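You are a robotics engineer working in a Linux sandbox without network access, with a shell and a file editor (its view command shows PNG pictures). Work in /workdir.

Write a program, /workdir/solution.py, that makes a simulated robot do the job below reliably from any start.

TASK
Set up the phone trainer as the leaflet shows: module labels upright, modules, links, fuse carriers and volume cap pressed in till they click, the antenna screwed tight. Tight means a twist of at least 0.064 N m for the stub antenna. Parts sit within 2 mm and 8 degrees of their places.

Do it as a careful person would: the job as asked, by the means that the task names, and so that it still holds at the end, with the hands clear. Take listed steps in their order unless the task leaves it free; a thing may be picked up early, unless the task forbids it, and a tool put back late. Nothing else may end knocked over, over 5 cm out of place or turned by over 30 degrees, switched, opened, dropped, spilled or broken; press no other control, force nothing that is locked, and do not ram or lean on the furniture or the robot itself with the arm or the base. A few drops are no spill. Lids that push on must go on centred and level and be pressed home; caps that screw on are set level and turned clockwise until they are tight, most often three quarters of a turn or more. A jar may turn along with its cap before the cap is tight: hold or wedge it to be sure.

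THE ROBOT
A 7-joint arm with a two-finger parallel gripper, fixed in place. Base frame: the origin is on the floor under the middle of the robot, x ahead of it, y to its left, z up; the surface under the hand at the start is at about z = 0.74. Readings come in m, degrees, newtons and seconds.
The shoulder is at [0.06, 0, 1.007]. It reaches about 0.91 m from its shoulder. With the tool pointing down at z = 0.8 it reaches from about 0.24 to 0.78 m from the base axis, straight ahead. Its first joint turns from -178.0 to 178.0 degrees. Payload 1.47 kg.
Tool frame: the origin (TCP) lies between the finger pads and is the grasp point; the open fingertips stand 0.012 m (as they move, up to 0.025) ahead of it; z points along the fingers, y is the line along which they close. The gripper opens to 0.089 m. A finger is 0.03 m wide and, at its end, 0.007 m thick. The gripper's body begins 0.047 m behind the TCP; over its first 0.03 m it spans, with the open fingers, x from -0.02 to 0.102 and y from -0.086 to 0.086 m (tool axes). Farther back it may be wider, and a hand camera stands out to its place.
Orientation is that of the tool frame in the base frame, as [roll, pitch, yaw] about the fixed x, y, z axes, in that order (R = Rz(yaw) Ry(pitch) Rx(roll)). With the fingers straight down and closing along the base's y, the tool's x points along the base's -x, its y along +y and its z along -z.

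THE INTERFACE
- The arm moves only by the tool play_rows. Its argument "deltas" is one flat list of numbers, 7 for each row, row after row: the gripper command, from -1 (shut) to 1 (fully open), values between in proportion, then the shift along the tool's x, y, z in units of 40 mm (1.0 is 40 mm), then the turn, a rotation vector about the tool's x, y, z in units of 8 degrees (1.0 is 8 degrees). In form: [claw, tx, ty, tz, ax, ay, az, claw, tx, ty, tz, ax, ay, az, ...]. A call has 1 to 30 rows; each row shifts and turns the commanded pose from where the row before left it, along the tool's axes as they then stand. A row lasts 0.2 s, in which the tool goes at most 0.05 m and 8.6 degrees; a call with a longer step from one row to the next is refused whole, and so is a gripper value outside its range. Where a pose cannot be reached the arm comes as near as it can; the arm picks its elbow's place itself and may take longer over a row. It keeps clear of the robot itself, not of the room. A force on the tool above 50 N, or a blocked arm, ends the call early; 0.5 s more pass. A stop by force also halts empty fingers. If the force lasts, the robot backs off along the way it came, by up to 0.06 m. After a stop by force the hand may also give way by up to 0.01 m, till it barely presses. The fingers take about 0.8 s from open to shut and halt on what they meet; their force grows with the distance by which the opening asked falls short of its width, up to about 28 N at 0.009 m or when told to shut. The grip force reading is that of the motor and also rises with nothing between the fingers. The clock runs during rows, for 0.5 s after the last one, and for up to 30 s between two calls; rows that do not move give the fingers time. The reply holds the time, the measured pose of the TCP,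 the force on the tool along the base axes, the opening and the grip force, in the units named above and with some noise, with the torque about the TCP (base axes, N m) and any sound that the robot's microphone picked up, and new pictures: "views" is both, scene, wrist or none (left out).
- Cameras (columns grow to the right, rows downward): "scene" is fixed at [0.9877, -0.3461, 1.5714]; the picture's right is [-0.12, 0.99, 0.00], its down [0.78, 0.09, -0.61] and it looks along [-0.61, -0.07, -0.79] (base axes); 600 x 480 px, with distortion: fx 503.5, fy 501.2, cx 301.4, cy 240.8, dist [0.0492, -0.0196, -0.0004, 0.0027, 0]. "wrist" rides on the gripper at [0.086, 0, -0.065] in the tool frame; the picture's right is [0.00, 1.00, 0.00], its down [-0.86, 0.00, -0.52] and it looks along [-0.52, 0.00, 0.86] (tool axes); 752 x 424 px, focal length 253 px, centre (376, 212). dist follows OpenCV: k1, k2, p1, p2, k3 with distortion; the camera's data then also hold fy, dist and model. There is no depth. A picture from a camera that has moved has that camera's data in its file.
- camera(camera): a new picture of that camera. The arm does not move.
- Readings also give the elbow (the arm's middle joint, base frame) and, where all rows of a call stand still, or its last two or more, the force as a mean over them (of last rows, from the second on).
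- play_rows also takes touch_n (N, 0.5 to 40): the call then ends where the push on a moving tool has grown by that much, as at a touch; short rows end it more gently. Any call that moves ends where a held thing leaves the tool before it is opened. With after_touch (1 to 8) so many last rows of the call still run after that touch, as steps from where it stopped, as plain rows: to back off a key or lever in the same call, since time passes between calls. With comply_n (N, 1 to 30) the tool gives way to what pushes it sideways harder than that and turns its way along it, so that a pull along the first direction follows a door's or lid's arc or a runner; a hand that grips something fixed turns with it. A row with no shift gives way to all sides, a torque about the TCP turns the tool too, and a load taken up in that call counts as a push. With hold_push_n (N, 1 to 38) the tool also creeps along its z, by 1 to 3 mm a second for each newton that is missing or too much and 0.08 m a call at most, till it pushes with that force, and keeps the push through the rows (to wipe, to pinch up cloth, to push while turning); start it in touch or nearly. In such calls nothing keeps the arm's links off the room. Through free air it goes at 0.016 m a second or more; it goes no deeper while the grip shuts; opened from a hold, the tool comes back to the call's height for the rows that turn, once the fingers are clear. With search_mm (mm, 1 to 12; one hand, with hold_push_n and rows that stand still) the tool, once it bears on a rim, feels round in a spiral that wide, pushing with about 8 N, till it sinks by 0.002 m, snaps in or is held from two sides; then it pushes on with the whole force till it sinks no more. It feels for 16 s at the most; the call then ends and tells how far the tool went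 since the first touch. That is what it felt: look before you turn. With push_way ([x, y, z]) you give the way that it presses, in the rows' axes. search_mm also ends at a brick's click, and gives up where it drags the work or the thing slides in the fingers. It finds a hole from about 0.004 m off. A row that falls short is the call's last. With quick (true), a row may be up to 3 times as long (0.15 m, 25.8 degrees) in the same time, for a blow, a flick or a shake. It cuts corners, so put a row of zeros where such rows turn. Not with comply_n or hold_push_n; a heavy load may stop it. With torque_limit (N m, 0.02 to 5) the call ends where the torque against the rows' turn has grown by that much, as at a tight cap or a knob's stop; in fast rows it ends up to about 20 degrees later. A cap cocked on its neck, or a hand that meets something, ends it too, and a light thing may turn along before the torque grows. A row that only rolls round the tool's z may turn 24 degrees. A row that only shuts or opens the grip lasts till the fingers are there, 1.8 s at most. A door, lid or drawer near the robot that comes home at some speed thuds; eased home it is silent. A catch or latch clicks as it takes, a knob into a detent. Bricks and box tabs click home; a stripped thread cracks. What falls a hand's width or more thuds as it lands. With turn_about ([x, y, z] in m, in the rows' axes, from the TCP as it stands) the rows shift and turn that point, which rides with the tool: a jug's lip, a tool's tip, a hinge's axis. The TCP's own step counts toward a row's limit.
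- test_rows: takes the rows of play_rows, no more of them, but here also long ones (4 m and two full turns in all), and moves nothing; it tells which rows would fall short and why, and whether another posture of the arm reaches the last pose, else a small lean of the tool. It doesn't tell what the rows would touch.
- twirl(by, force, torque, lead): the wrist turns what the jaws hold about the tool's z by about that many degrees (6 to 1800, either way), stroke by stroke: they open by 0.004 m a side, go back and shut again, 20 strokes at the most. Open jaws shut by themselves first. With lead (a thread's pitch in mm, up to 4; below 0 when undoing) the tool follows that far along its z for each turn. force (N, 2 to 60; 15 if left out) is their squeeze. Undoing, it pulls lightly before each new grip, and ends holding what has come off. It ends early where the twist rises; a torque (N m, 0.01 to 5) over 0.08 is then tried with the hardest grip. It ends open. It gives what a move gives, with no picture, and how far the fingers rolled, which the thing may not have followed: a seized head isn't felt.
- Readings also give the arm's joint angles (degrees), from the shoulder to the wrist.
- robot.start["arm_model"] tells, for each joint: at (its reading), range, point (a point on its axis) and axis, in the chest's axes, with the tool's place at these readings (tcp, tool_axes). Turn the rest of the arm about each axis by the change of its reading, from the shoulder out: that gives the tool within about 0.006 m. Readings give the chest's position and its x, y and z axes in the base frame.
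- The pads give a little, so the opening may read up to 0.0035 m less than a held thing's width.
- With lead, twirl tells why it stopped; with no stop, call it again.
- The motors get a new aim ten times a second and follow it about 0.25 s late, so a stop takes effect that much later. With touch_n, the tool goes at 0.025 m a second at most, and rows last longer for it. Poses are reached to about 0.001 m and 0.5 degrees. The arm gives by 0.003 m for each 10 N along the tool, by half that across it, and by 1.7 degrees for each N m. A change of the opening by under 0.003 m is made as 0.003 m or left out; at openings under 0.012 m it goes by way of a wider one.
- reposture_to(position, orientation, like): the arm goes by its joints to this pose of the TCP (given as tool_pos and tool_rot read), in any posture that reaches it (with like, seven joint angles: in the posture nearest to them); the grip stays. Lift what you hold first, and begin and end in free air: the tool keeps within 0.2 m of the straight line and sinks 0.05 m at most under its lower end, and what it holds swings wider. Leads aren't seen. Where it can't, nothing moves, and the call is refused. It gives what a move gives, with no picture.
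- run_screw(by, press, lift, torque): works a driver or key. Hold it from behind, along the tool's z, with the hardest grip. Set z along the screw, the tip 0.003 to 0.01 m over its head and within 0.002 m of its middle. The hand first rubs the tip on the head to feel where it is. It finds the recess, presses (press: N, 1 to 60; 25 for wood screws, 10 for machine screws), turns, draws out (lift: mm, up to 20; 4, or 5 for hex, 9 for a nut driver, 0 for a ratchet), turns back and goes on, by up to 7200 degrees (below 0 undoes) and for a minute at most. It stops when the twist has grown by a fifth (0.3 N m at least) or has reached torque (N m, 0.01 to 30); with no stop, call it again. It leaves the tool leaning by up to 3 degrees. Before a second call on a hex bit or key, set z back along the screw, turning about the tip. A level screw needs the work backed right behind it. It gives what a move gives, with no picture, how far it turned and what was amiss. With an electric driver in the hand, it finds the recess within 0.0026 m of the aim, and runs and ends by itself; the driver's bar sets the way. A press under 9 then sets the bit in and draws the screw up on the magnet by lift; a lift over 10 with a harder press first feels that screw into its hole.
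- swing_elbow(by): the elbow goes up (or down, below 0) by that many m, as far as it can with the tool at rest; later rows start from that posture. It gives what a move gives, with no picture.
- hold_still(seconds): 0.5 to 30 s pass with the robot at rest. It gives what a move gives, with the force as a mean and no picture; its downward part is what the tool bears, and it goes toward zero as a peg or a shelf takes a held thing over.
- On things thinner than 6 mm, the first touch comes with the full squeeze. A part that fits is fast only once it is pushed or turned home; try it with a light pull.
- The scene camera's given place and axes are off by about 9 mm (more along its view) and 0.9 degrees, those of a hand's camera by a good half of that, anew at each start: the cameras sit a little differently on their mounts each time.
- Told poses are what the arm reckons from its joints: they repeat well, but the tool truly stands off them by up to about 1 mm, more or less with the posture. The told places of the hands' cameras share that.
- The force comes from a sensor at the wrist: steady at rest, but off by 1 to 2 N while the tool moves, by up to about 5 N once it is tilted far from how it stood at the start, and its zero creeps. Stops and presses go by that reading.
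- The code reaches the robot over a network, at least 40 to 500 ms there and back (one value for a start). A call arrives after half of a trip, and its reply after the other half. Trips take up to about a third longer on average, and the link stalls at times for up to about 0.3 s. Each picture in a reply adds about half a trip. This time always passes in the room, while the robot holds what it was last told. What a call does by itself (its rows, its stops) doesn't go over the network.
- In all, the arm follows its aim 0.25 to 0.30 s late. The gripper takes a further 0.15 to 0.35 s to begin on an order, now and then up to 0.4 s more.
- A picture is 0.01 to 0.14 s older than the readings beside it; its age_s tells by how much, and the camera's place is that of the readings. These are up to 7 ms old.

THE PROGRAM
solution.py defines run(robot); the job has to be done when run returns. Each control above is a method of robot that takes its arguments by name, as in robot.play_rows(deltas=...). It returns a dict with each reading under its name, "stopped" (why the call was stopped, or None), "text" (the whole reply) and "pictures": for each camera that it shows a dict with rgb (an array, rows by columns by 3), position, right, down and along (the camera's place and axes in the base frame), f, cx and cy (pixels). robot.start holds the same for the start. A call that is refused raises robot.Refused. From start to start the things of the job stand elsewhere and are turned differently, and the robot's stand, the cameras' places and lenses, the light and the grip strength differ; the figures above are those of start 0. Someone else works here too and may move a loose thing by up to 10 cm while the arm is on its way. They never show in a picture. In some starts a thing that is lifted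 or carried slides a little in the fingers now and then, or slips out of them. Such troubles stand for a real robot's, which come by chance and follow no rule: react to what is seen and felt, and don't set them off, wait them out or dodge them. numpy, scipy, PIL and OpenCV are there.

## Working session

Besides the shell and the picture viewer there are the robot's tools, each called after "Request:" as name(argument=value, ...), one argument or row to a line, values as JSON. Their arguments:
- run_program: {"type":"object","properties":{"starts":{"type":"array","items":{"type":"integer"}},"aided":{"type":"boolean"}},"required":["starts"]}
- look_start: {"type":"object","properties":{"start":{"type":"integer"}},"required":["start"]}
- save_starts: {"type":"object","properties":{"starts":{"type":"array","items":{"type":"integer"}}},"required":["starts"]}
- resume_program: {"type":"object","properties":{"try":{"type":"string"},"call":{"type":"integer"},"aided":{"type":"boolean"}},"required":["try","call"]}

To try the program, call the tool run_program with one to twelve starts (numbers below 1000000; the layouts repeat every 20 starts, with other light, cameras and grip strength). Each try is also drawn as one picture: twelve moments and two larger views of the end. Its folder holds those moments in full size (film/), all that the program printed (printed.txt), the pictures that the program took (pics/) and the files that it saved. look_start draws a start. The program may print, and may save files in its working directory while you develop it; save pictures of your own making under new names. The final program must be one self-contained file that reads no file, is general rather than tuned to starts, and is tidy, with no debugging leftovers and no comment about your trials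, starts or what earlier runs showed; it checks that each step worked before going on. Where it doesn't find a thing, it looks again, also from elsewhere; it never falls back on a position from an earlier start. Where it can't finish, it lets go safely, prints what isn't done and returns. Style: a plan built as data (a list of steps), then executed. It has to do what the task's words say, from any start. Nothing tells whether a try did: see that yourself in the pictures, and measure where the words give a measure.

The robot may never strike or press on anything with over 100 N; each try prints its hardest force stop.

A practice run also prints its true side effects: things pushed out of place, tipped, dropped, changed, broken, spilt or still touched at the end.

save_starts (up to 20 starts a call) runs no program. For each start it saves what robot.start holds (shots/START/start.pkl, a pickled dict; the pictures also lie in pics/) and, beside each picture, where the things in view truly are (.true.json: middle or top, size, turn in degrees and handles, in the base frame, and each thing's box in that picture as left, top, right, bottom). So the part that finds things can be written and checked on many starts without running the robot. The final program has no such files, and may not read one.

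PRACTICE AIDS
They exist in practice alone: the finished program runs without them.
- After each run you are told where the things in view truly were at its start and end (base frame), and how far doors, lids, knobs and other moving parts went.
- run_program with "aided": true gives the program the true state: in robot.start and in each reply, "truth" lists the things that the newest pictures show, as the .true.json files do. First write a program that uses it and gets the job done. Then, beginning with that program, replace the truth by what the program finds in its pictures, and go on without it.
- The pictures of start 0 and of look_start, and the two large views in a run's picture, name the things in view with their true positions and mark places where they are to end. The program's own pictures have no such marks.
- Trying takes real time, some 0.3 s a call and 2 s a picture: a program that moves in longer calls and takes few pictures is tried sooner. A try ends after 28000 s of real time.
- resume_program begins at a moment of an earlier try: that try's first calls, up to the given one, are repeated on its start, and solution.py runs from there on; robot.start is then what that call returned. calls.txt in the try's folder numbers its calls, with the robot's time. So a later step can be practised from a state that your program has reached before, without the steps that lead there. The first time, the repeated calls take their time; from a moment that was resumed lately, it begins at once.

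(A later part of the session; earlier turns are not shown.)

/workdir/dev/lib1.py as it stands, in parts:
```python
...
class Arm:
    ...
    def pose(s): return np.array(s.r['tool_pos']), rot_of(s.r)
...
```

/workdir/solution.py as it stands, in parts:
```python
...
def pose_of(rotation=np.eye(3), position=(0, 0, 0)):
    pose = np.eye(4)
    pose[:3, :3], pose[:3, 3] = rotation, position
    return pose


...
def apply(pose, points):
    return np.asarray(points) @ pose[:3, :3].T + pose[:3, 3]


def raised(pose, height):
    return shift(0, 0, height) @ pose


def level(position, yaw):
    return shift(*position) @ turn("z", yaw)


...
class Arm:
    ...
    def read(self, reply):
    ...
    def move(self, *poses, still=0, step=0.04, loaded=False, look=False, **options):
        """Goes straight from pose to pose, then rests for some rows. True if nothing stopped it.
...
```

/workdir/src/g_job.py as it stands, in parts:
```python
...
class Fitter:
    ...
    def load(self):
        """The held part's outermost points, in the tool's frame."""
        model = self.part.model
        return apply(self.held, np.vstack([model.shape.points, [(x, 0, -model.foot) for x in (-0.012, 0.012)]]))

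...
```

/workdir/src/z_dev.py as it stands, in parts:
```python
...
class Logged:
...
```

View /workdir/dev/leaf_all.png

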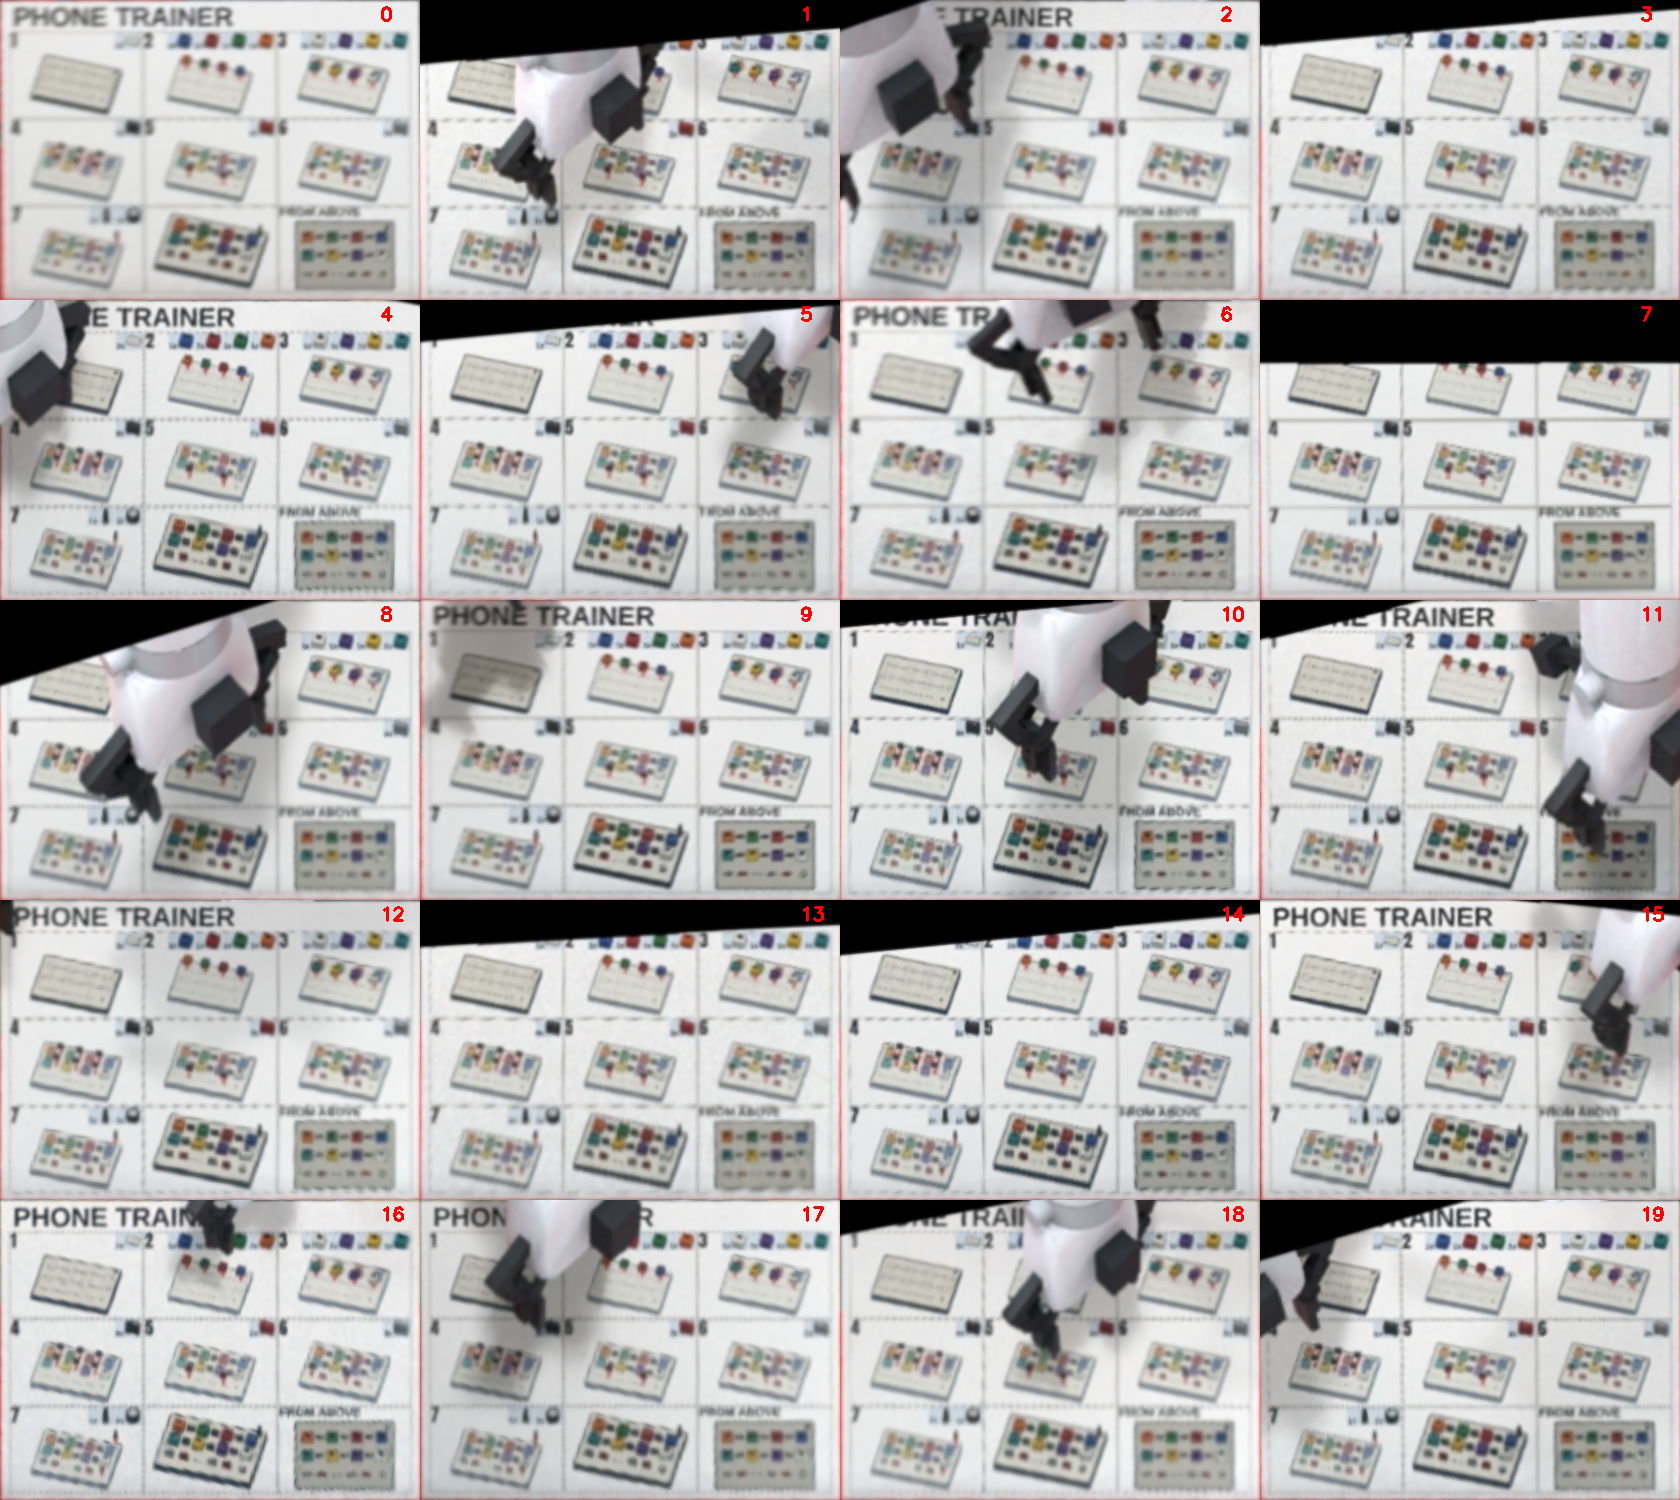

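```bash
cd /workdir && grep -v "colour \|survey" runs/010_start3/printed.txt | sed -n 20,135p | cut -c1-230
```

```text
#21 repo t38 [-125.    62.6   77.2] F [-0.2 -0.8 -0.5] w 0.036 J [-67  27  -1 101   1  53 -22]
   . held [ -0.03  -1.19   0.01 -29.6   -3.4    0.61] 0.76 px 1.41 0.036
   . panel [-0.32 -0.88  0.23  0.38  1.62  0.44] 1.0 22
#23 play t41 [-125.9   61.3   45.5] F [ 0.  -0.4 -0.3] w 0.036 J [-66  30  -1 100   0  51 -22] touch_n wrist
   . held [ 0.14 -0.35  1.03 -6.44 -1.59  0.7 ] 0.77 px 1.42 0.036
   . panel [0.1  0.34 0.21 0.09 1.47 0.23] 1.0 14
#24 play t43 [-126.8   62.    38.8] F [-0.1 -0.1 -0.1] w 0.036 J [-66  32  -1  99   0  51 -22] touch_n stopped in row 2: the force on the tool changed by as much as was asked; the commanded pose now lies on the row's line, as far 
   . inserted [-1.14 -0.14 12.3   6.2  -0.06 -3.65]
#25 play t45 [-125.9   60.2   33. ] F [0.3 0.1 5.6] w 0.036 J [-66  32  -1 100   0  50 -22] search_mm the tool went since the first touch: [0.0014, -0.0008, -0.0057] stopped in row 5: it sank and bears again, or is held from two s
   . searched [-0.32 -2.15  6.51 -0.78  1.72 -0.11]
#26 play t47 [-125.9   60.3   33. ] F [0.8 0.3 4.8] w 0.036 J [-66  32  -1 100   0  50 -22]
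#27 play t48 [-125.9   60.5   33. ] F [ 0.2 -0.3  8.3] w 0.036 J [-66  32  -1 100   0  49 -22]
#28 play t49 [-125.8   60.6   32.8] F [-0.8 -1.2 10. ] w 0.036 J [-66  32  -2 101   0  49 -22]
#29 play t50 [-125.7   60.8   32.4] F [-0.  -0.4 13.6] w 0.036 J [-66  32  -2 101   0  49 -22]
#30 play t52 [-125.7   61.    28.4] F [-0.4 -0.4 13.7] w 0.036 J [-66  32  -2 101   0  48 -22] heard: snap
#31 play t53 [-125.8   60.7   28.5] F [-0.1 -1.3 -0.9] w 0.036 J [-66  32  -2 100   0  49 -22]
   . home module True [-0.26 -1.72  2.01 -6.01  5.22 -0.01]
#32 play t55 [-125.9   60.6   28.8] F [ 0.1 -0.3 -0.3] w 0.05 J [-66  32  -2 100   0  49 -22]
#33 play t56 [-125.5   60.7   63.3] F [0.4 0.  0. ] w 0.05 J [-65  29  -2  99   0  53 -22]
   . ===== Step(number=2, kind='module', colour='green', place=(-0.042, 0.062))
#34 repo t58 [-398.4   91.9   63.7] F [ 0.6 -0.1  0.4] w 0.05 J [-90  49  -2  68  10  57 -51]
#35 play t60 [-400.1   92.4   63.7] F [ 0.3 -0.2  0.1] w 0.05 J [-90  50  -2  67  10  57 -51] wrist
   . sight green module [-0.49 -0.21 -0.04] 0.83
#36 play t63 [-399.9   91.1   12.9] F [ 0.4 -0.6  0.1] w 0.05 J [-90  54  -2  69  11  52 -53] touch_n wrist
   . around (array([ 0.03, -0.09,  0.36]), np.float64(0.7832824054687888)) [ 0.85 -0.25 -0.34]
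#37 play t65 [-399.9   91.1   12.9] F [ 0.4 -0.6  0.3] w 0.036 J [-90  54  -2  69  11  52 -53] wrist
   . gripped [ 0.04 -0.    0.   -0.29  1.71 -3.93] [-400.34   89.2   -17.8 ] [-3.38  0.27 29.75]
#38 play t66 [-399.1   91.5   83.2] F [ 0.2 -0.4 -0.2] w 0.036 J [-90  48  -2  66  10  59 -51]
#39 repo t68 [-41.4  63.1  80.6] F [ 0.2 -0.4  0.2] w 0.036 J [-59  17  -1 118   5  36 -19]
   . held [  0.11  -0.24  -0.61 -29.64   1.78  -0.81] 0.78 px 1.01 0.036
   . panel [-0.08  0.27  0.    0.62  0.58 -0.9 ] 1.0 26
#41 play t71 [-41.9  63.9  48.8] F [ 0.3 -0.3 -0. ] w 0.036 J [-59  20  -1 120   6  31 -19] touch_n wrist
   . held [  0.01  -0.58   0.18 -31.16   0.69   1.94] 0.75 px 0.8 0.036
   . panel [-0.1   0.03  0.24  0.88  0.38 -0.08] 0.91 21
#42 play t72 [-42.3  63.2  41.2] F [0.6 2.7 1.9] w 0.036 J [-59  21  -1 119   6  30 -20] touch_n stopped in row 2: the force on the tool changed by as much as was asked; the commanded pose now lies on the row's line, as far along 
   . inserted [-0.37 -0.08 10.18  1.47 -1.14 -2.8 ]
#43 play t90 [-42.9  63.6  36.2] F [1.2 1.5 7.7] w 0.036 J [-59  21  -1 120   8  29 -22] search_mm the tool went since the first touch: [-0.0007, 0.0002, -0.0045]
   . searched [ -0.66  -0.08   5.2  -12.49  -9.72   7.46]
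#44 play t91 [-43.3  64.6  36.3] F [15.6  2.4 19.1] w 0.036 J [-60  21   0 121   9  28 -24]
#45 play t92 [-43.3  64.5  36.3] F [14.8  1.5 14.9] w 0.036 J [-60  21   0 121   9  28 -24]
   . home module False [ -0.82   0.36   5.34 -26.42 -18.33  12.6 ]
#46 play t94 [-43.3  64.5  36.5] F [ 0.3 -0.4  0.2] w 0.05 J [-60  21   0 121  10  28 -23]
#47 play t95 [-54.8  68.1  61.9] F [ 0.3 -0.4  0.4] w 0.05 J [-60  18  -2 120   8  32 -22]
#48 play t97 [-42.1  62.4  67.2] F [ 0.1 -0.2 -0.1] w 0.0 J [-56  23  -4 108   2  48 -15]
#49 play t98 [-41.7  61.2  54.3] F [0.4 0.1 0.8] w 0.0 J [-56  24  -4 109   2  47 -15] touch_n stopped in row 1: the force on the tool changed by as much as was asked; the commanded pose now lies on the row's line, as far along as
#50 play t100 [-41.7  61.5  54.2] F [0.9 0.7 4.7] w 0.0 J [-56  24  -4 109   2  47 -15]
#51 play t101 [-41.2  61.9  54. ] F [0.6 0.7 8.6] w 0.0 J [-56  24  -4 109   2  46 -15]
#52 play t102 [-40.7  62.1  53.7] F [ 1.2  0.9 12.8] w 0.0 J [-56  24  -4 110   2  46 -15]
#53 play t104 [-40.9  62.4  53.5] F [ 1.4  1.4 16.6] w 0.0 J [-56  24  -4 110   2  46 -15]
#54 play t105 [-40.7  62.9  53.2] F [ 1.  -0.1 19. ] w 0.0 J [-56  24  -4 110   2  45 -15]
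#55 play t106 [-40.5  62.6  52.6] F [ 1.2  1.3 23.4] w 0.0 J [-56  24  -4 110   2  45 -15]
#56 play t107 [-40.1  62.9  49. ] F [-0.2 -4.6 19.5] w 0.0 J [-56  24  -4 111   2  44 -15] heard: snap
#57 play t109 [-41.4  62.2  48.9] F [ 0.7 -0.3  1. ] w 0.0 J [-56  25  -4 109   2  46 -15]
#58 play t110 [-41.6  61.9  84.8] F [-0.1 -0.4  0. ] w 0.0 J [-55  22  -4 108   2  51 -15]
   . ===== Step(number=2, kind='module', colour='red', place=(0.042, 0.062))
#59 repo t116 [-336.9  -61.5   68.4] F [ 1.1 -1.2 -0.2] w 0.0 J [-82  54   0  70  45  32 -70]
#60 play t118 [-336.4  -61.3   69. ] F [ 0.8 -0.6  0.8] w 0.05 J [-82  53   0  70  45  31 -71] wrist
   . sight red module [ 0.03 -0.18  0.12] 0.99
#61 play t121 [-335.9  -61.2   13.9] F [ 1.  -0.6  0.9] w 0.05 J [-83  59   3  68  48  28 -75] touch_n wrist
   . around (array([ 0.09, -0.14,  0.21]), np.float64(0.9558823529411765)) [-0.41 -0.34  0.4 ]
#62 play t122 [-335.9  -61.2   14.2] F [ 1.  -0.5  0.8] w 0.036 J [-83  59   3  68  48  28 -75] wrist
   . gripped [-0.06 -0.04  0.    0.59 -0.22 -2.9 ] [-335.86  -71.34  -17.79] [-12.55   0.3   30.11]
#63 play t124 [-335.8  -60.2   88.4] F [ 0.8 -0.4  1.1] w 0.036 J [-82  51   0  70  44  33 -70]
#64 repo t126 [-271.5   19.4   81.5] F [ 0.8 -0.5  0.3] w 0.036 J [-64  34 -19 100  74  32 -93]
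#65 play t127 [-271.2   17.8   32.8] F [ 0.9 -0.5  0.7] w 0.036 J [ -66   40  -16   98   80   30 -100] wrist
   . held [ 0.06  0.04  0.31  0.52 -0.03 -1.82] 0.79 px 0.23 0.036
#66 play t129 [-272.5   18.8   13.7] F [ 0.9 -0.2  1.6] w 0.036 J [ -67   42  -15   97   83   29 -102] touch_n
   . parked [-0.79  0.14 -0.86]
#67 play t131 [-272.2   18.9   12.9] F [ 0.6 -0.5  1.4] w 0.05 J [ -67   42  -15   97   83   29 -103]
#68 play t132 [-272.1   19.1   78.4] F [ 0.9 -0.4  0.8] w 0.05 J [-65  35 -19 100  74  32 -93]
#69 repo t134 [-273.1    9.3   73.7] F [0.  0.  0.2] w 0.05 J [-77  53  -1  58   1  70 -32]
#70 play t135 [-272.3    9.1   61.2] F [0.3 0.1 0.1] w 0.05 J [-76  53  -1  59   1  68 -32]
#71 play t136 [-272.4    9.1   61.4] F [ 0.  -0.2  0.2] w 0.05 J [-76  53  -1  59   1  68 -32] wrist
   . sight red module [ 0.28 -0.13  0.35] 0.88
#72 play t140 [-273.1    8.8   10.5] F [ 0.  -0.1 -0.1] w 0.05 J [-76  57  -1  61   1  62 -32] touch_n wrist
   . around (array([-0.12, -0.46,  0.32]), np.float64(0.7472527472527473)) [ 0.28  0.53 -0.1 ]
#73 play t141 [-272.4    8.6   11. ] F [ 0.8 -0.2  0. ] w 0.036 J [-76  57  -1  62   1  62 -32] wrist
   . gripped [-0.    0.28  0.03 -0.55 -1.21  4.39] [-272.57    8.51  -17.58] [-0.27  0.13 27.76]
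#74 play t143 [-273.2    9.1   81.9] F [ 0.2  0.1 -1.1] w 0.036 J [-76  52  -2  57   1  70 -32]
#75 repo t145 [41.9 61.8 78.5] F [ 0.   0.  -0.2] w 0.036 J [-51  20   1 111  -1  49  -5]
   . held [  0.8   -0.76   0.55 -25.65   0.87   0.27] 0.78 px 1.96 0.036
   . panel [ 0.34  0.08  0.07  1.43 -0.38  0.71] 1.0 23
#77 play t147 [42.  61.1 46. ] F [ 0.1 -0.1 -0.2] w 0.036 J [-51  24   1 111   0  47  -5] touch_n wrist
   . held [-0.33 -0.35  0.03 -1.89 -0.11 -0.91] 0.8 px 0.87 0.036
   . panel [-0.11  0.03  0.06  1.29 -0.41 -0.39] 1.0 17
#78 play t149 [41.9 60.  34.8] F [-0.1 -1.8 -3.9] w 0.036 J [-51  25   1 110   0  46  -5] touch_n stopped in row 2: the force on the tool changed by as much as was asked; the commanded pose now lies on the row's line, as far along
   . inserted [ 0.36 -1.16  6.61  4.14 -0.8   2.08]
#79 play t150 [41.9 60.3 35.2] F [ 0.3 -3.7 -1.5] w 0.036 J [-51  25   1 111   0  46  -5]
#80 play t151 [41.9 60.2 35.2] F [ 0.6 -1.4  4.4] w 0.036 J [-51  25   1 111   0  46  -5]
#81 play t153 [41.9 60.3 34.5] F [-0.1 -1.   7.7] w 0.036 J [-51  25   1 111   0  45  -5]
#82 play t154 [41.7 60.2 33.8] F [ 0.1 -0.7 10.7] w 0.036 J [-51  25   1 111   0  45  -5]
#83 play t155 [41.8 60.6 33.4] F [ 0.4  0.  14.3] w 0.036 J [-51  25   1 112   0  45  -5]
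#84 play t156 [41.8 60.9 29.7] F [ 0.6 -0.5 13. ] w 0.036 J [-51  25   1 112   0  44  -5] heard: snap
#85 play t158 [41.7 60.5 29.8] F [ 0.1 -4.5 -6. ] w 0.036 J [-51  26   1 111   0  45  -5]
   . home module True [ 0.17 -0.79  1.61 -2.85  0.92  2.13]
#86 play t160 [41.7 60.5 29.8] F [ 0.  -0.1 -0.3] w 0.05 J [-51  26   0 111   0  45  -5]
#87 play t161 [41.9 61.4 66.9] F [ 0.3 -0.3 -0.4] w 0.05 J [-51  22   0 110   0  50  -5]
   . ===== Step(number=2, kind='module', colour='blue', place=(0.126, 0.062))
#88 repo t162 [-273.1   89.5   61.8] F [-0.1 -0.1  0.2] w 0.05 J [-80  37  -1  87   1  56 -36]
#89 play t164 [-271.7   89.6   61.3] F [ 0.  -0.  -0.4] w 0.05 J [-80  37  -1  87   0  56 -36] wrist
   . sight blue module [-0.01  0.24  0.06] 0.95
#90 play t167 [-271.8   88.7   10.9] F [ 0.3 -0.4  0.2] w 0.05 J [-80  41  -1  89   1  50 -36] touch_n wrist
   . around (array([-0.09, -0.18,  0.23]), np.float64(0.7747252747252747)) [ 0.79 -0.21 -0.57]
#91 play t169 [-272.    88.7   11.2] F [ 0.2 -0.4  0.2] w 0.036 J [-80  41  -1  89   1  50 -36] wrist
   . gripped [ -0.05  -0.31   0.01  -0.     2.66 -14.46] [-272.5    88.6   -17.77] [-0.4   0.16 28.15]
#92 play t170 [-272.1   88.8   82.5] F [-0.2 -0.2 -0.2] w 0.036 J [-79  35  -2  86   1  58 -36]
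#93 repo t173 [125.4  60.7  79.2] F [ 0.2 -0.1 -0.1] w 0.036 J [-41  19  -1 112   1  49   3]
   . held [-0.42 -0.19  0.29  8.48  1.23 -2.33] 0.72 px 0.92 0.036
   . panel [ 0.13  0.59 -0.02  1.28 -1.2  -0.19] 1.0 15
#95 play t176 [127.1  61.4  47.1] F [ 0.3 -0.1 -0.1] w 0.036 J [-41  22  -1 113   1  44   3] touch_n wrist
   . held [-0.17 -0.6   0.65 11.46  1.67 -2.13] 0.65 px 0.59 0.036
   . panel [-0.01 -0.15  0.07  0.82 -0.48 -0.19] 1.0 10
#96 play t178 [126.5  61.4  39.2] F [-0.1 -0.2  0.1] w 0.036 J [-41  23  -1 113   1  43   3] touch_n stopped in row 2: the force on the tool changed by as much as was asked; the commanded pose now lies on the row's line, as far al
   . inserted [ 0.12  0.08 10.05 -1.61 -0.5  -0.35]
#97 play t188 [126.1  63.1  33.1] F [-0.1  0.1  7.3] w 0.036 J [-40  22  -1 116   1  39   2] search_mm the tool went since the first touch: [-0.0012, 0.0011, -0.0038] stopped in row 5: it sank and bears again, or is held from two 
   . searched [ -0.26   0.65   3.96 -41.74  -2.44   3.21]
```

```bash
cd /workdir && python - <<'E'
import pickle,numpy as np
L=pickle.load(open('runs/010_start3/log.pkl','rb'))
for n in (41,42,43,44,45,96,97,98):
    name,k,r,p=L[n-1]
    print(n,name,{a:b for a,b in k.items() if a!='deltas'},np.round(np.reshape(k.get('deltas',[]),(-1,7)),3).tolist())
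    print(r['text'].replace('\n',' | '))
E
cat runs/010_start3/calls.txt | head -5; ls runs/010_start3
```

```text
41 play_rows {'views': 'wrist', 'touch_n': 6} [[-1.0, -0.137, 0.016, 0.784, -0.002, 0.013, 0.027], [-1.0, 0.0, 0.0, 0.0, 0.0, 0.0, 0.0], [-1.0, 0.0, 0.0, 0.0, 0.0, 0.0, 0.0]]
clock: 70.8 | tool_pos: [0.3392, -0.4685, 0.8228] | tool_rot: [-179.5, -9.8, -45.5] | force: [0.6, 0.0, 0.0] | mean force: [0.44, -0.03, -0.03] | moment: [-0.01, 0.08, -0.02] | grip_width: 0.036 | finger_force: 27.7 | joint angles: [-58.9, 20.0, -1.0, 119.6, 6.2, 31.2, -19.3] | elbow: [0.136, -0.1279, 1.2642] | joints allow a turn about the tool's z of: [230.0, -200.0] | chest position: [-0.0, 0.0, 1.0069] | chest axes: [[1.0, 0.0, 0.0], [0.0, 1.0, 0.0], [0.0, 0.0, 1.0]]
42 play_rows {'views': 'none', 'touch_n': 5} [[-1.0, -0.004, -0.0, 0.095, -0.005, -0.015, -0.021], [-1.0, -0.067, 0.003, 0.394, 0.0, 0.0, 0.0]]
clock: 72.3 | tool_pos: [0.3394, -0.4692, 0.8152] | tool_rot: [-179.5, -9.6, -45.5] | force: [-1.5, 2.3, 1.9] | moment: [0.08, 0.11, 0.01] | grip_width: 0.036 | finger_force: 28.0 | joint angles: [-58.8, 21.1, -1.0, 119.4, 6.3, 30.5, -19.5] | elbow: [0.139, -0.133, 1.262] | joints allow a turn about the tool's z of: [230.0, -200.0] | chest position: [-0.0001, 0.0001, 1.0069] | chest axes: [[1.0, 0.0, 0.0001], [0.0, 1.0, -0.0001], [-0.0001, 0.0001, 1.0]] | stopped in row 2: the force on the tool changed by as much as was asked; the commanded pose now lies on the row's line, as far along as the tool got
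43 play_rows {'views': 'none', 'hold_push_n': 9, 'search_mm': 4, 'push_way': [-0.1667687467161022, 0.008604329418751791, 0.9859584933626737]} [[-1.0, 0.0, 0.0, 0.0, 0.0, 0.0, 0.0], [-1.0, 0.0, 0.0, 0.0, 0.0, 0.0, 0.0], [-1.0, 0.0, 0.0, 0.0, 0.0, 0.0, 0.0], [-1.0, 0.0, 0.0, 0.0, 0.0, 0.0, 0.0], [-1.0, 0.0, 0.0, 0.0, 0.0, 0.0, 0.0]]
clock: 89.6 | tool_pos: [0.3387, -0.4693, 0.8102] | tool_rot: [-179.0, -10.4, -45.0] | force: [11.9, 7.5, 6.6] | mean force: [-0.16, 1.92, 7.72] | moment: [0.17, -0.23, -0.06] | grip_width: 0.036 | finger_force: 27.9 | joint angles: [-59.4, 21.4, -0.7, 120.2, 8.2, 28.9, -21.9] | elbow: [0.1388, -0.1342, 1.2608] | joints allow a turn about the tool's z of: [230.0, -200.0] | the tool went since the first touch: [-0.0007, 0.0002, -0.0045] | chest position: [0.0002, 0.0002, 1.0069] | chest axes: [[1.0, 0.0, -0.0002], [0.0, 1.0, -0.0003], [0.0002, 0.0003, 1.0]]
44 play_rows {'views': 'none'} [[-1.0, -0.064, 0.011, 0.192, 0.073, 0.099, -0.063], [-1.0, 0.0, 0.0, 0.0, 0.0, 0.0, 0.0], [-1.0, 0.0, 0.0, 0.0, 0.0, 0.0, 0.0]]
clock: 90.8 | tool_pos: [0.3377, -0.4689, 0.8103] | tool_rot: [-178.6, -11.4, -44.8] | force: [9.2, 12.7, 19.2] | mean force: [9.34, 12.71, 19.07] | moment: [0.35, -0.23, -0.1] | grip_width: 0.036 | finger_force: 28.0 | joint angles: [-60.3, 21.1, 0.1, 121.0, 9.4, 27.7, -23.6] | elbow: [0.137, -0.1339, 1.261] | joints allow a turn about the tool's z of: [230.0, -200.0] | chest position: [-0.0, 0.0005, 1.0069] | chest axes: [[1.0, 0.0, 0.0], [0.0, 1.0, -0.0006], [0.0, 0.0006, 1.0]]
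45 play_rows {'views': 'none'} [[-1.0, 0.034, 0.004, -0.073, 0.0, 0.0, 0.0], [-1.0, 0.0, 0.0, 0.0, 0.0, 0.0, 0.0], [-1.0, 0.0, 0.0, 0.0, 0.0, 0.0, 0.0]]
clock: 92.1 | tool_pos: [0.3378, -0.469, 0.8103] | tool_rot: [-178.5, -11.2, -44.8] | force: [9.2, 11.6, 14.9] | mean force: [9.39, 11.55, 14.89] | moment: [0.33, -0.26, -0.1] | grip_width: 0.036 | finger_force: 27.8 | joint angles: [-60.3, 21.2, 0.1, 120.8, 9.4, 27.9, -23.5] | elbow: [0.137, -0.1339, 1.261] | joints allow a turn about the tool's z of: [230.0, -200.0] | chest position: [-0.0, 0.0005, 1.0069] | chest axes: [[1.0, 0.0, 0.0], [0.0, 1.0, -0.0005], [0.0, 0.0005, 1.0]]
96 play_rows {'views': 'none', 'touch_n': 5} [[-1.0, 0.003, 0.017, 0.099, -0.004, -0.012, -0.002], [-1.0, -0.0, 0.003, 0.4, 0.0, 0.0, 0.0]]
clock: 177.5 | tool_pos: [0.46, -0.3511, 0.8132] | tool_rot: [-179.6, -0.1, -45.0] | force: [0.1, -0.2, 0.1] | moment: [-0.02, 0.03, 0.01] | grip_width: 0.036 | finger_force: 28.0 | joint angles: [-40.6, 23.3, -0.9, 113.3, 1.0, 43.3, 2.9] | elbow: [0.1842, -0.1069, 1.2549] | joints allow a turn about the tool's z of: [210.0, -210.0] | chest position: [-0.0, 0.0, 1.0069] | chest axes: [[1.0, 0.0, 0.0], [0.0, 1.0, 0.0], [0.0, 0.0, 1.0]] | stopped in row 2: the force on the tool changed by as much as was asked; the commanded pose now lies on the row's line, as far along as the tool got
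97 play_rows {'views': 'none', 'hold_push_n': 9, 'search_mm': 4, 'push_way': [-0.001745328365898309, 0.006981249664896889, 0.9999741076557992]} [[-1.0, 0.0, 0.0, 0.0, 0.0, 0.0, 0.0], [-1.0, 0.0, 0.0, 0.0, 0.0, 0.0, 0.0], [-1.0, 0.0, 0.0, 0.0, 0.0, 0.0, 0.0], [-1.0, 0.0, 0.0, 0.0, 0.0, 0.0, 0.0], [-1.0, 0.0, 0.0, 0.0, 0.0, 0.0, 0.0]]
clock: 187.6 | tool_pos: [0.4585, -0.3502, 0.8071] | tool_rot: [-179.5, -2.4, -44.8] | force: [0.7, -0.2, 0.1] | mean force: [-0.11, -0.02, 7.33] | moment: [-0.03, -0.02, 0.02] | grip_width: 0.036 | finger_force: 28.1 | joint angles: [-40.3, 22.5, -1.2, 116.4, 1.3, 38.7, 2.4] | elbow: [0.182, -0.1049, 1.2581] | joints allow a turn about the tool's z of: [210.0, -220.0] | the tool went since the first touch: [-0.0012, 0.0011, -0.0038] | chest position: [-0.0, 0.0, 1.0069] | chest axes: [[1.0, 0.0, 0.0], [0.0, 1.0, 0.0], [0.0, 0.0, 1.0]] | stopped in row 5: it sank and bears again, or is held from two sides; the commanded pose is now the measured one
98 play_rows {'views': 'none'} [[-1.0, -0.024, 0.002, 0.074, 0.0, 0.0, 0.0], [-1.0, 0.0, 0.0, 0.0, 0.0, 0.0, 0.0], [-1.0, 0.0, 0.0, 0.0, 0.0, 0.0, 0.0]]
clock: 188.9 | tool_pos: [0.4585, -0.3501, 0.8071] | tool_rot: [-179.5, -2.5, -44.8] | force: [-0.2, 0.5, 4.8] | mean force: [-0.29, 0.63, 4.88] | moment: [0.06, -0.01, 0.03] | grip_width: 0.036 | finger_force: 28.3 | joint angles: [-40.3, 22.5, -1.2, 116.5, 1.3, 38.6, 2.4] | elbow: [0.182, -0.1049, 1.2581] | joints allow a turn about the tool's z of: [210.0, -220.0] | chest position: [-0.0001, 0.0001, 1.0069] | chest axes: [[1.0, 0.0, 0.0001], [0.0, 1.0, -0.0001], [-0.0001, 0.0001, 1.0]]
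1 5.3 s reposture_to
2 5.4 s camera
3 6.9 s reposture_to
4 7.0 s camera
5 9.1 s reposture_to
calls.txt
film
film.png
log.pkl
pics
printed.txt
solution.py
```

```bash
cd /workdir && cat dev/cmd.py | head -30; python -c "
import json;d=json.load(open('shots/3/pics/000_scene.true.json'));print(json.dumps(d)[:1500])"; for r in 004 005 006 007 008 009; do echo == $r; head -c 600 runs/${r}_start3/printed.txt; wc -l runs/${r}_start3/calls.txt; done; tail -60 runs/007_start3/solution.py
```

```text
exec(open('dev/load.py').read())
L=pickle.load(open(sys.argv[1]+'/log.pkl','rb')); B=np.array([[.7071,.7071,0],[-.7071,.7071,0],[0,0,1]]); cmd=None; prev=None
for n,(name,k,r,pics) in enumerate(L,1):
    if 'tool_pos' not in r or name=='camera': continue
    T=tool_of(r)
    if name=='reposture_to': cmd=pose_of(Rotation.from_euler('xyz',k['orientation'],degrees=True).as_matrix(),k['position']); reb=cmd
    elif name=='play_rows' and prev is not None:
        reb=prev.copy()
        for row in np.reshape(k['deltas'],(-1,7)):
            M=motion(np.r_[row[1:4]*.04,np.radians(row[4:]*8)]); reb=reb@M
            if cmd is not None: cmd=cmd@M
    prev=T
    if cmd is not None: print(n,name[:4],len(k.get('deltas',[]))//7,'vs cmd',B@(T-cmd)[:3,3]*1e3,np.degrees(six_of(inverse(cmd)@T)[3:]),'vs rebased',B@(T-reb)[:3,3]*1e3,'STOP' if r['stopped'] else '')
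{"time_s": 0.0, "things": [{"name": "phone trainer panel", "centre": [0.414, -0.484, 0.764], "size": [0.336, 0.232, 0.041], "yaw": 45.0, "tilt": 0, "foot_top_z": [0.744, 0.785], "box": [179, 155, 374, 294]}, {"name": "orange charger module", "centre": [0.214, -0.67, 0.762], "size": [0.036, 0.036, 0.035], "yaw": 45.0, "tilt": 0, "foot_top_z": [0.745, 0.78], "box": [124, 190, 149, 213]}, {"name": "green battery module", "centre": [0.067, -0.704, 0.762], "size": [0.036, 0.036, 0.035], "yaw": 45.0, "tilt": 0, "foot_top_z": [0.745, 0.78], "box": [65, 144, 92, 168]}, {"name": "red power module", "centre": [0.226, -0.771, 0.762], "size": [0.036, 0.036, 0.035], "yaw": 45.0, "tilt": 0, "foot_top_z": [0.745, 0.78], "box": [79, 226, 107, 250]}, {"name": "blue processor module", "centre": [0.158, -0.613, 0.762], "size": [0.036, 0.036, 0.035], "yaw": 45.0, "tilt": 0, "foot_top_z": [0.745, 0.78], "box": [132, 151, 157, 175]}, {"name": "teal display module", "centre": [0.169, -0.715, 0.762], "size": [0.036, 0.036, 0.035], "yaw": 45.0, "tilt": 0, "foot_top_z": [0.745, 0.78], "box": [89, 186, 116, 210]}, {"name": "yellow audio module", "centre": [0.271, -0.726, 0.762], "size": [0.036, 0.036, 0.035], "yaw": 45.0, "tilt": 0, "foot_top_z": [0.745, 0.78], "box": [114, 230, 141, 254]}, {"name": "purple memory module", "centre": [0.112, -0.658, 0.762], "size": [0.036, 0.036, 0.035], "yaw": 45.0, "tilt": 0, "foot_top_z": [0.745, 0.78], "box": [98, 147, 124, 171]}, {"name": "white radio module", "cen
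== 004
go [ 0.4607 -0.0471  1.13  ] err mm [-0.2  0.2  0.6] deg [ 0.1 -0.1  0. ] J [-97.3, -43.0, 57.1, 101.3, 35.9, 102.6, 140.1] F [0.4, 0.6, 0.5] None t 1.4
go [ 0.3716 -0.4416  1.12  ] err mm [ 0.3 -0.4 -1.3] deg [-0.1 -0.   0. ] J [-93.4, 20.7, 51.6, 73.1, -16.0, 93.6, 135.2] F [0.2, 0.1, -0.2] None t 4.8
REP clock: 8.5
tool_pos: [0.3714, -0.441, 1.1005]
tool_rot: [-179.9, 0.0, -44.9]
force: [0.3, 0.2, 0.0]
moment: [-0.03, 0.04, 0.0]
grip_width: 0.0887
finger_force: 0.0
joint angles: [-57.8, 13.5, 3.6, 78.2, -0.7, 88.3, -9.4]
elbow: [0.1261, -0.0989, 1.2799]
chest position: [-0.0, 0.0, 1.0069]
c61 runs/004_start3/calls.txt
== 005
 uvz [ 341.82  274.32 1130.3 ] err [0.14 0.28 0.3 ] F [0.64 0.07 0.2 ] M [-0.02  0.08 -0.01] w 0.0887 0.1 t 1.4 
 uvz [   0.28   60.2  1121.1 ] err [0.28 0.2  1.1 ] F [ 0.49 -0.21  0.6 ] M [0.01 0.08 0.  ] w 0.0887 0.0 t 4.6 
rep uvz [   0.21   60.27 1100.  ] err [0. 0. 0.] F [ 0.28 -0.14  0.  ] M [ 0.01  0.03 -0.01] w 0.0887 0.1 t 8.3 
 uvz [ -0.49  29.02 881.3 ] err [-0.49 -0.98  1.3 ] F [ 0.28 -0.14  1.  ] M [-0.02  0.05 -0.02] w 0.0887 0.4 t 10.2 
grip uvz [  0.21  30.29 879.7 ] err [ 0.21  0.29 -0.3 ] F [0.31 0.03 0.09] M [-0.01  0.04 -0.01] w 0.05 0.0 t 12.2 
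pre uvz [-272.09   87.92  8276 runs/005_start3/calls.txt
== 006
 uvz [ 341.96  276.31 1130.3 ] err [0.28 0.28 0.3 ] F [ 0.28 -0.28  0.  ] M [0.04 0.04 0.  ] w 0.0887 0.1 t 1.6 
 uvz [   1.2    60.71 1121.5 ] err [1.2  0.71 1.5 ] F [ 0.21 -0.35  0.2 ] M [ 0.03  0.03 -0.01] w 0.0887 0.0 t 5.5 
rep uvz [  -0.07   60.43 1099.8 ] err [0. 0. 0.] F [ 0.35 -0.21  0.  ] M [ 0.01  0.04 -0.01] w 0.0887 0.0 t 11.8 
 uvz [200.39  48.48 880.8 ] err [ 0.39 -1.52  0.8 ] F [-0.07 -0.78  0.4 ] M [ 0.11 -0.02  0.  ] w 0.0887 0.0 t 14.0 
grip uvz [200.75  48.83 880.8 ] err [ 0.75 -1.17  0.8 ] F [ 0.31 -0.16  0.  ] M [ 0.02  0.06 -0.01] w 0.0259 0.1 t 16.2 
apre uvz [216.94 1172 runs/006_start3/calls.txt
== 007
start uvz [145.66  95.86 835.6 ] err [0. 0. 0.] F [-1.29 -0.86  0.39] M [ 0.05  0.04 -0.01] w 0.0112 28.1 t 120.8 
twirl uvz [146.72  95.5  833.2 ] err [0. 0. 0.] F [ 0.15 -0.18 -0.03] M [-0.    0.03 -0.01] w 0.018 0.1 t 161.7  fingers rolled: 720.0 strokes: 5
[179.4, -0.2, -135.7] [-4.8, 20.0, -35.4, 119.2, 15.8, 46.0, 85.8]
twirl uvz [146.58  95.22 831.3 ] err [0. 0. 0.] F [ 0.47  0.23 -0.02] M [-0.08  0.02  0.  ] w 0.018 0.0 t 197.3 STOP fingers rolled: 333.0 strokes: 5 stopped: the twist at the wrist rose to the torque asked for
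[179.2, 0.3, -74.2] [-13.6, 18.5, -26.0, 119.3, 10.6, 45.2, 2103 runs/007_start3/calls.txt
== 008
   . leaflet [ 14.65 181.82 -28.18]
#1 repo t5 [-12.1  32.9 160.9] F [ 0.9 -0.4  0.6] w 0.0887 J [-58  11   2 114   4  41 -14]
#3 repo t7 [  3.7 -32.5  85.1] F [ 1.1 -0.1  0.7] w 0.0887 J [-54  25   1 112  11  18 -18]
#5 repo t9 [ 3.8 48.1 85.6] F [ 0.  -0.3 -0.4] w 0.0887 J [-53  34   0  87  -2  75  -8]
#7 repo t12 [-26.   -1.8 105.6] F [ 0.4 -0.3  0.3] w 0.0887 J [-55  31  -2  89   1  60  78]
#9 repo t16 [33.8 -2.4 85.5] F [ 0.  -0.1  0.2] w 0.0887 J [ -60   35    2   87   25   66 -116]
   . calibrated [ 2.26  0.53 -1.74 -6.59  3.36 10.44] [ 414.39 -483.93  774.76] 44.867782846933565 0.0352526 runs/008_start3/calls.txt
== 009
(-0.126, 0.062)
row12 [-0.   0.4 -0.1] [0.1 0.3 0.2] [0.5 0.  0.1] [ 0.4 -0.1  0.4] [-0.1  0.2  0.2] [ 0.2  0.2 -0. ] [-0.3  0.1  0.3] [-0.3  0.1  0.6]
row6 [-0.4 -0.2 -0.6] [-0.2  0.  -0.2] [ 0.3 -0.3 -0.3] [ 0.3 -0.3 -0. ] [0.6 0.2 0.2] [0.6 0.2 0.4] [-0.5 -0.6 -0.4] [-0.4 -0.2 -0. ]
row3 [-0.1  0.6 -0.5] [-0.1  0.4 -0.2] [-0.   0.4 -0.4] [-0.   0.2 -0.1] [ 0.2  0.  -0.2] [ 0.1 -0.1  0.1] [ 0.3  0.3 -0.7] [ 0.3  0.3 -0.4]
row1 [ 0.1  0.1 -0.9] [ 0.1  0.1 -0.7] [ 0.1 -0.1 -0.3] = [ 0.3 -0.3 -0.7] = [-0.1  0.  -0.7] [-0.1 -0.1 -0.5]
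touch [ 0.1 -0.1 -1. ] [ 0.1 -0.3 -0.7] [-0.2  0.2 -1.1] [ 0.221 runs/009_start3/calls.txt
P=lambda u,v,z: c+u*U+v*V+z*Z
class Arm:
    def __init__(s, robot):
        s.robot=robot; s.r=robot.start; s.claw=2*s.r['grip_width']/.089-1 if s.r['finger_force']<5 else -1; s.p,s.R=s.pose(); s.shots={}
    def pose(s): return np.array(s.r['tool_pos']), rot_of(s.r)
    def rows(s,p1,R1,step=0.04,turn=8.0):
        p0,R0=s.p,s.R
        rv=Rot.from_matrix(R0.T@R1).as_rotvec(degrees=True)
        n=max(1,int(np.ceil(max(np.linalg.norm(p1-p0)/step,np.linalg.norm(rv)/turn)-1e-6)))
        out=[];R=R0
        for i in range(n):
            out.append([s.claw,*(R.T@(p1-p0)/n/0.04),*(rv/n/8)])
            R=R@Rot.from_rotvec(rv/n,degrees=True).as_matrix()
        s.p,s.R=p1,R1
        return out
    def play(s,rows,**k):
        s.r=s.robot.play_rows(deltas=[float(x) for r in rows for x in r],**k)
        if s.r['stopped'] or 'hold_push_n' in k: s.p,s.R=s.pose()
        return s.r
    def say(s,tag=''):
        q,Q=s.pose()
        extra=[l for l in s.r['text'].split('\n') if not l.startswith(('clock','tool_','force','mean force','moment','grip_w','finger_f','joint','elbow','chest','stopped in row 1: the force on the tool changed'))]
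        print(tag,'uvz',B@(q-c)*1000,'err',B@(q-s.p)*1000,'F',B@np.array(s.r.get('mean force',s.r['force'])),'M',B@np.array(s.r['moment']),'w',s.r['grip_width'],s.r['finger_force'],'t',s.r['clock'],'STOP' if s.r['stopped'] else '',*extra)
    def go(s,p,R=None,snap=None,still=0,step=0.04,via=(),tag='',**k):
        if R is None: R=s.R
        rows=[]
        for w in via: rows+=s.rows(np.array(w,float),R,step)
        rows+=s.rows(np.array(p,float),R,step)+[[s.claw,0,0,0,0,0,0]]*still
        while len(rows)>30:
            s.play(rows[:30],views='none'); rows=rows[30:]
        s.play(rows,views='wrist' if snap else 'none',**k)
        if snap: s.shots[snap]=s.r
        s.say(tag or snap or '')
        return s.r
    def grip(s,w,snap=None):
        s.claw=2*w/.089-1; s.go(s.p,still=3,snap=snap,tag='grip')
    def rep(s,p,R,like):
        s.r=s.robot.reposture_to(position=[float(x) for x in p],orientation=[float(x) for x in Rot.from_matrix(R).as_euler('xyz',degrees=True)],like=like); s.p,s.R=s.pose(); s.say('rep')
    def save(s): pickle.dump(s.shots,open('shots.pkl','wb'))
def run(robot):
    a=Arm(robot)
    a.say('start')
    for k in range(3):
        a.r=robot.twirl(by=720,force=20,torque=0.1,lead=0.7); a.p,a.R=a.pose(); a.say('twirl'); print(a.r['tool_rot'],a.r['joint angles'])
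        a.shots['tw%d'%k]=robot.camera(camera='wrist')
        if a.r['stopped'] or 'twist' in a.r['text']: break
    a.claw=2*.03/.089-1
    a.go(a.p,still=3)
    a.go(a.p*[1,1,0]+Z*.88)
    a.go(P(.13,0,.88),down(45),snap='view')
    a.grip(0)
    for u,v,z in [(0,0,.83),(.130,-.064,.825)]:
        a.go(P(u,v,z),via=[P(u,v,.86),P(u,v,z+.003)],still=1,snap='above%g'%u)
        a.go(P(u,v,z-.02),touch_n=3,tag='touch')
        for k in range(14):
            a.go(a.p-Z*.003+V*.0013,still=2,tag='push')
            if a.r['force'][2]>42 or 'heard' in a.r['text']: break
        a.go(P(u,v,.86))
    a.go(P(.13,0,.86),down(45),snap='view2')
    a.save()
```

```bash
cd /workdir && cat > dev/x_grid.py <<'E'
def run(robot):
    robot = Logged(robot)
    import os
    print(os.path.exists('/workdir/runs/010_start3/log.pkl'), 'arm_model' in robot.start, os.getcwd())
    class A(Arm):
        def __init__(s, robot):
            s.robot=robot; s.opening, s.clicks, s.picture = 0.0, 0, None; s.read(robot.start); s.aim=s.pose
    arm=A(robot)
    F=level((.414,-.484,.774),45)
    R=arm.pose[:3,:3].copy()
    T=lambda u,v,z: pose_of(R,apply(F,np.array([u,v,z])/1e3))
    for du,dv in [(0,0),(0,.7),(0,1.4),(0,2.1),(0,-.7),(0,-1.4),(0,-2.1),(.8,0),(-.8,0),(1.5,0),(-1.5,0),(0,0),(.8,.7),(-.8,.7),(.8,-.7),(-.8,-.7)]:
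        print('---',du,dv)
        arm.move(T(126.4+du,61.3+dv,45),T(126.4+du,61.3+dv,42),still=2)
        arm.move(T(126.4+du,61.3+dv,30),touch_n=4)
        arm.move(raised(arm.pose,.008))
E
mk(){ cat src/[a-y]_*.py > solution.py; sed '/^run_plain/,$d' src/z_dev.py >> solution.py; cat $1 >> solution.py; }; mk dev/x_grid.py; python -m py_compile solution.py; cat > mkx.sh <<'E'
#!/bin/bash
cd /workdir; cat src/[a-y]_*.py > solution.py; sed '/^run_plain/,$d' src/z_dev.py >> solution.py; cat $1 >> solution.py; python -m py_compile solution.py
E
chmod +x mkx.sh
```

```text
(no output)
```

Request:
resume_program(
  try="010_start3",
  call=95,
)

```text
start 3: the program ran to its end; ended at 233 s after 48 calls; force stops 0; side effects: trainer processor is still touched; picture: runs/011_start3/film.png
truly, at the start (base frame, m): phone trainer panel middle [0.414, -0.484, 0.764], turned 45.0 degrees; orange charger module middle [0.214, -0.67, 0.762], turned 45.0 degrees; green battery module middle [0.067, -0.704, 0.762], turned 45.0 degrees; red power module middle [0.226, -0.771, 0.762], turned 45.0 degrees; blue processor module middle [0.158, -0.613, 0.762], turned 45.0 degrees; teal display module middle [0.169, -0.715, 0.762], turned 45.0 degrees; yellow audio module middle [0.271, -0.726, 0.762], turned 45.0 degrees; purple memory module middle [0.112, -0.658, 0.762], turned 45.0 degrees; white radio module middle [0.124, -0.76, 0.762], turned 45.0 degrees; black bridging link middle [0.486, -0.25, 0.761], turned 45.0 degrees; black bridging link middle [0.571, -0.165, 0.761], turned 45.0 degrees; black bridging link middle [0.572, -0.251, 0.761], turned 45.0 degrees; black bridging link middle [0.614, -0.209, 0.761], turned 45.0 degrees; black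 bridging link middle [0.573, -0.337, 0.761], turned 45.0 degrees; black bridging link middle [0.66, -0.339, 0.761], turned 45.0 degrees; red bridging link middle [0.528, -0.207, 0.761], turned 45.0 degrees
truly, at the end (base frame, m): phone trainer panel middle [0.414, -0.485, 0.764], turned 45.0 degrees; orange charger module middle [0.281, -0.53, 0.781], turned 45.0 degrees; green battery module middle [0.34, -0.47, 0.781], turned 45.0 degrees; red power module middle [0.399, -0.411, 0.781], turned 45.0 degrees; blue processor module middle [0.46, -0.353, 0.8], turned 45.0 degrees; teal display module middle [0.169, -0.715, 0.762], turned 45.0 degrees; yellow audio module middle [0.271, -0.726, 0.762], turned 45.0 degrees; purple memory module middle [0.112, -0.658, 0.762], turned 45.0 degrees; white radio module middle [0.124, -0.76, 0.762], turned 45.0 degrees; black bridging link middle [0.486, -0.25, 0.761], turned 45.0 degrees; black bridging link middle [0.571, -0.165, 0.761], turned 45.0 degrees; black bridging link middle [0.572, -0.251, 0.761], turned 45.0 degrees; black bridging link middle [0.614, -0.209, 0.761], turned 45.0 degrees; black bridging link middle [0.573, -0.337, 0.761], turned 45.0 degrees; black bridging link middle [0.66, -0.339, 0.761], turned 45.0 degrees; red bridging link middle [0.528, -0.207, 0.761], turned 45.0 degrees
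2 113   2  43   2] touch_n stopped in row 1: the force on the tool changed by as much as was asked; the commanded pose now lies on the row's line, as far along as the tool got
#33 play t215 [125.2  60.5  45.8] F [-0.1 -0.2 -0.2] w 0.036 J [-39  23  -2 113   2  44   2]
--- 0 0
#34 play t216 [125.9  61.7  42.4] F [ 0.  -0.1 -0.2] w 0.036 J [-39  23  -2 113   2  44   2]
#35 play t218 [126.1  61.4  35.9] F [ 0.3 -1.  -3.5] w 0.036 J [-39  24  -2 113   2  43   2] touch_n stopped in row 1: the force on the tool changed by as much as was asked; the commanded pose now lies on the row's line, as far along as the tool got
#36 play t218 [126.1  61.2  46.1] F [ 0.1 -0.3  0.2] w 0.036 J [-39  23  -2 113   2  44   2]
--- 0.8 0.7
#37 play t220 [127.3  62.3  41.5] F [ 0.1 -0.3 -0.2] w 0.036 J [-39  23  -2 113   2  44   2]
#38 play t221 [126.9  61.5  39.2] F [-1.1  0.3  1. ] w 0.036 J [-39  23  -2 113   2  43   2] touch_n stopped in row 1: the force on the tool changed by as much as was asked; the commanded pose now lies on the row's line, as far along as the tool got
#39 play t222 [127.7  62.6  45.6] F [0.5 0.2 0.2] w 0.036 J [-39  22  -2 113   2  44   2]
--- -0.8 0.7
#40 play t223 [125.4  62.   43.1] F [ 0.1  0.1 -0.3] w 0.036 J [-39  23  -3 113   2  44   2]
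#41 play t225 [125.8  61.4  35.1] F [ 0.4 -1.7 -3.7] w 0.036 J [-39  24  -3 114   2  43   2] touch_n stopped in row 1: the force on the tool changed by as much as was asked; the commanded pose now lies on the row's line, as far along as the tool got
#42 play t226 [125.6  61.4  45.5] F [ 0.3 -0.1 -0.1] w 0.036 J [-39  23  -3 113   2  44   2]
--- 0.8 -0.7
#43 play t227 [126.6  61.2  41.6] F [ 0.2 -0.4 -0.1] w 0.036 J [-39  23  -3 113   2  44   2]
#44 play t228 [127.1  60.9  39.1] F [0.  0.  0.3] w 0.036 J [-39  23  -3 113   2  43   2] touch_n stopped in row 1: the force on the tool changed by as much as was asked; the commanded pose now lies on the row's line, as far along as the tool got
#45 play t229 [126.9  61.1  47. ] F [ 0.3 -0.4 -0.2] w 0.036 J [-39  22  -3 113   2  44   2]
--- -0.8 -0.7
#46 play t230 [125.9  59.9  41.8] F [ 0.3  0.  -0.2] w 0.036 J [-39  23  -3 113   2  44   2]
#47 play t232 [125.8  60.   39.6] F [0.2 0.4 0.4] w 0.036 J [-39  24  -3 113   2  44   2] touch_n stopped in row 1: the force on the tool changed by as much as was asked; the commanded pose now lies on the row's line, as far along as the tool got
#48 play t232 [126.1  59.7  48. ] F [ 0.  -0.3 -0.2] w 0.036 J [-39  23  -3 113   2  45   2]
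```

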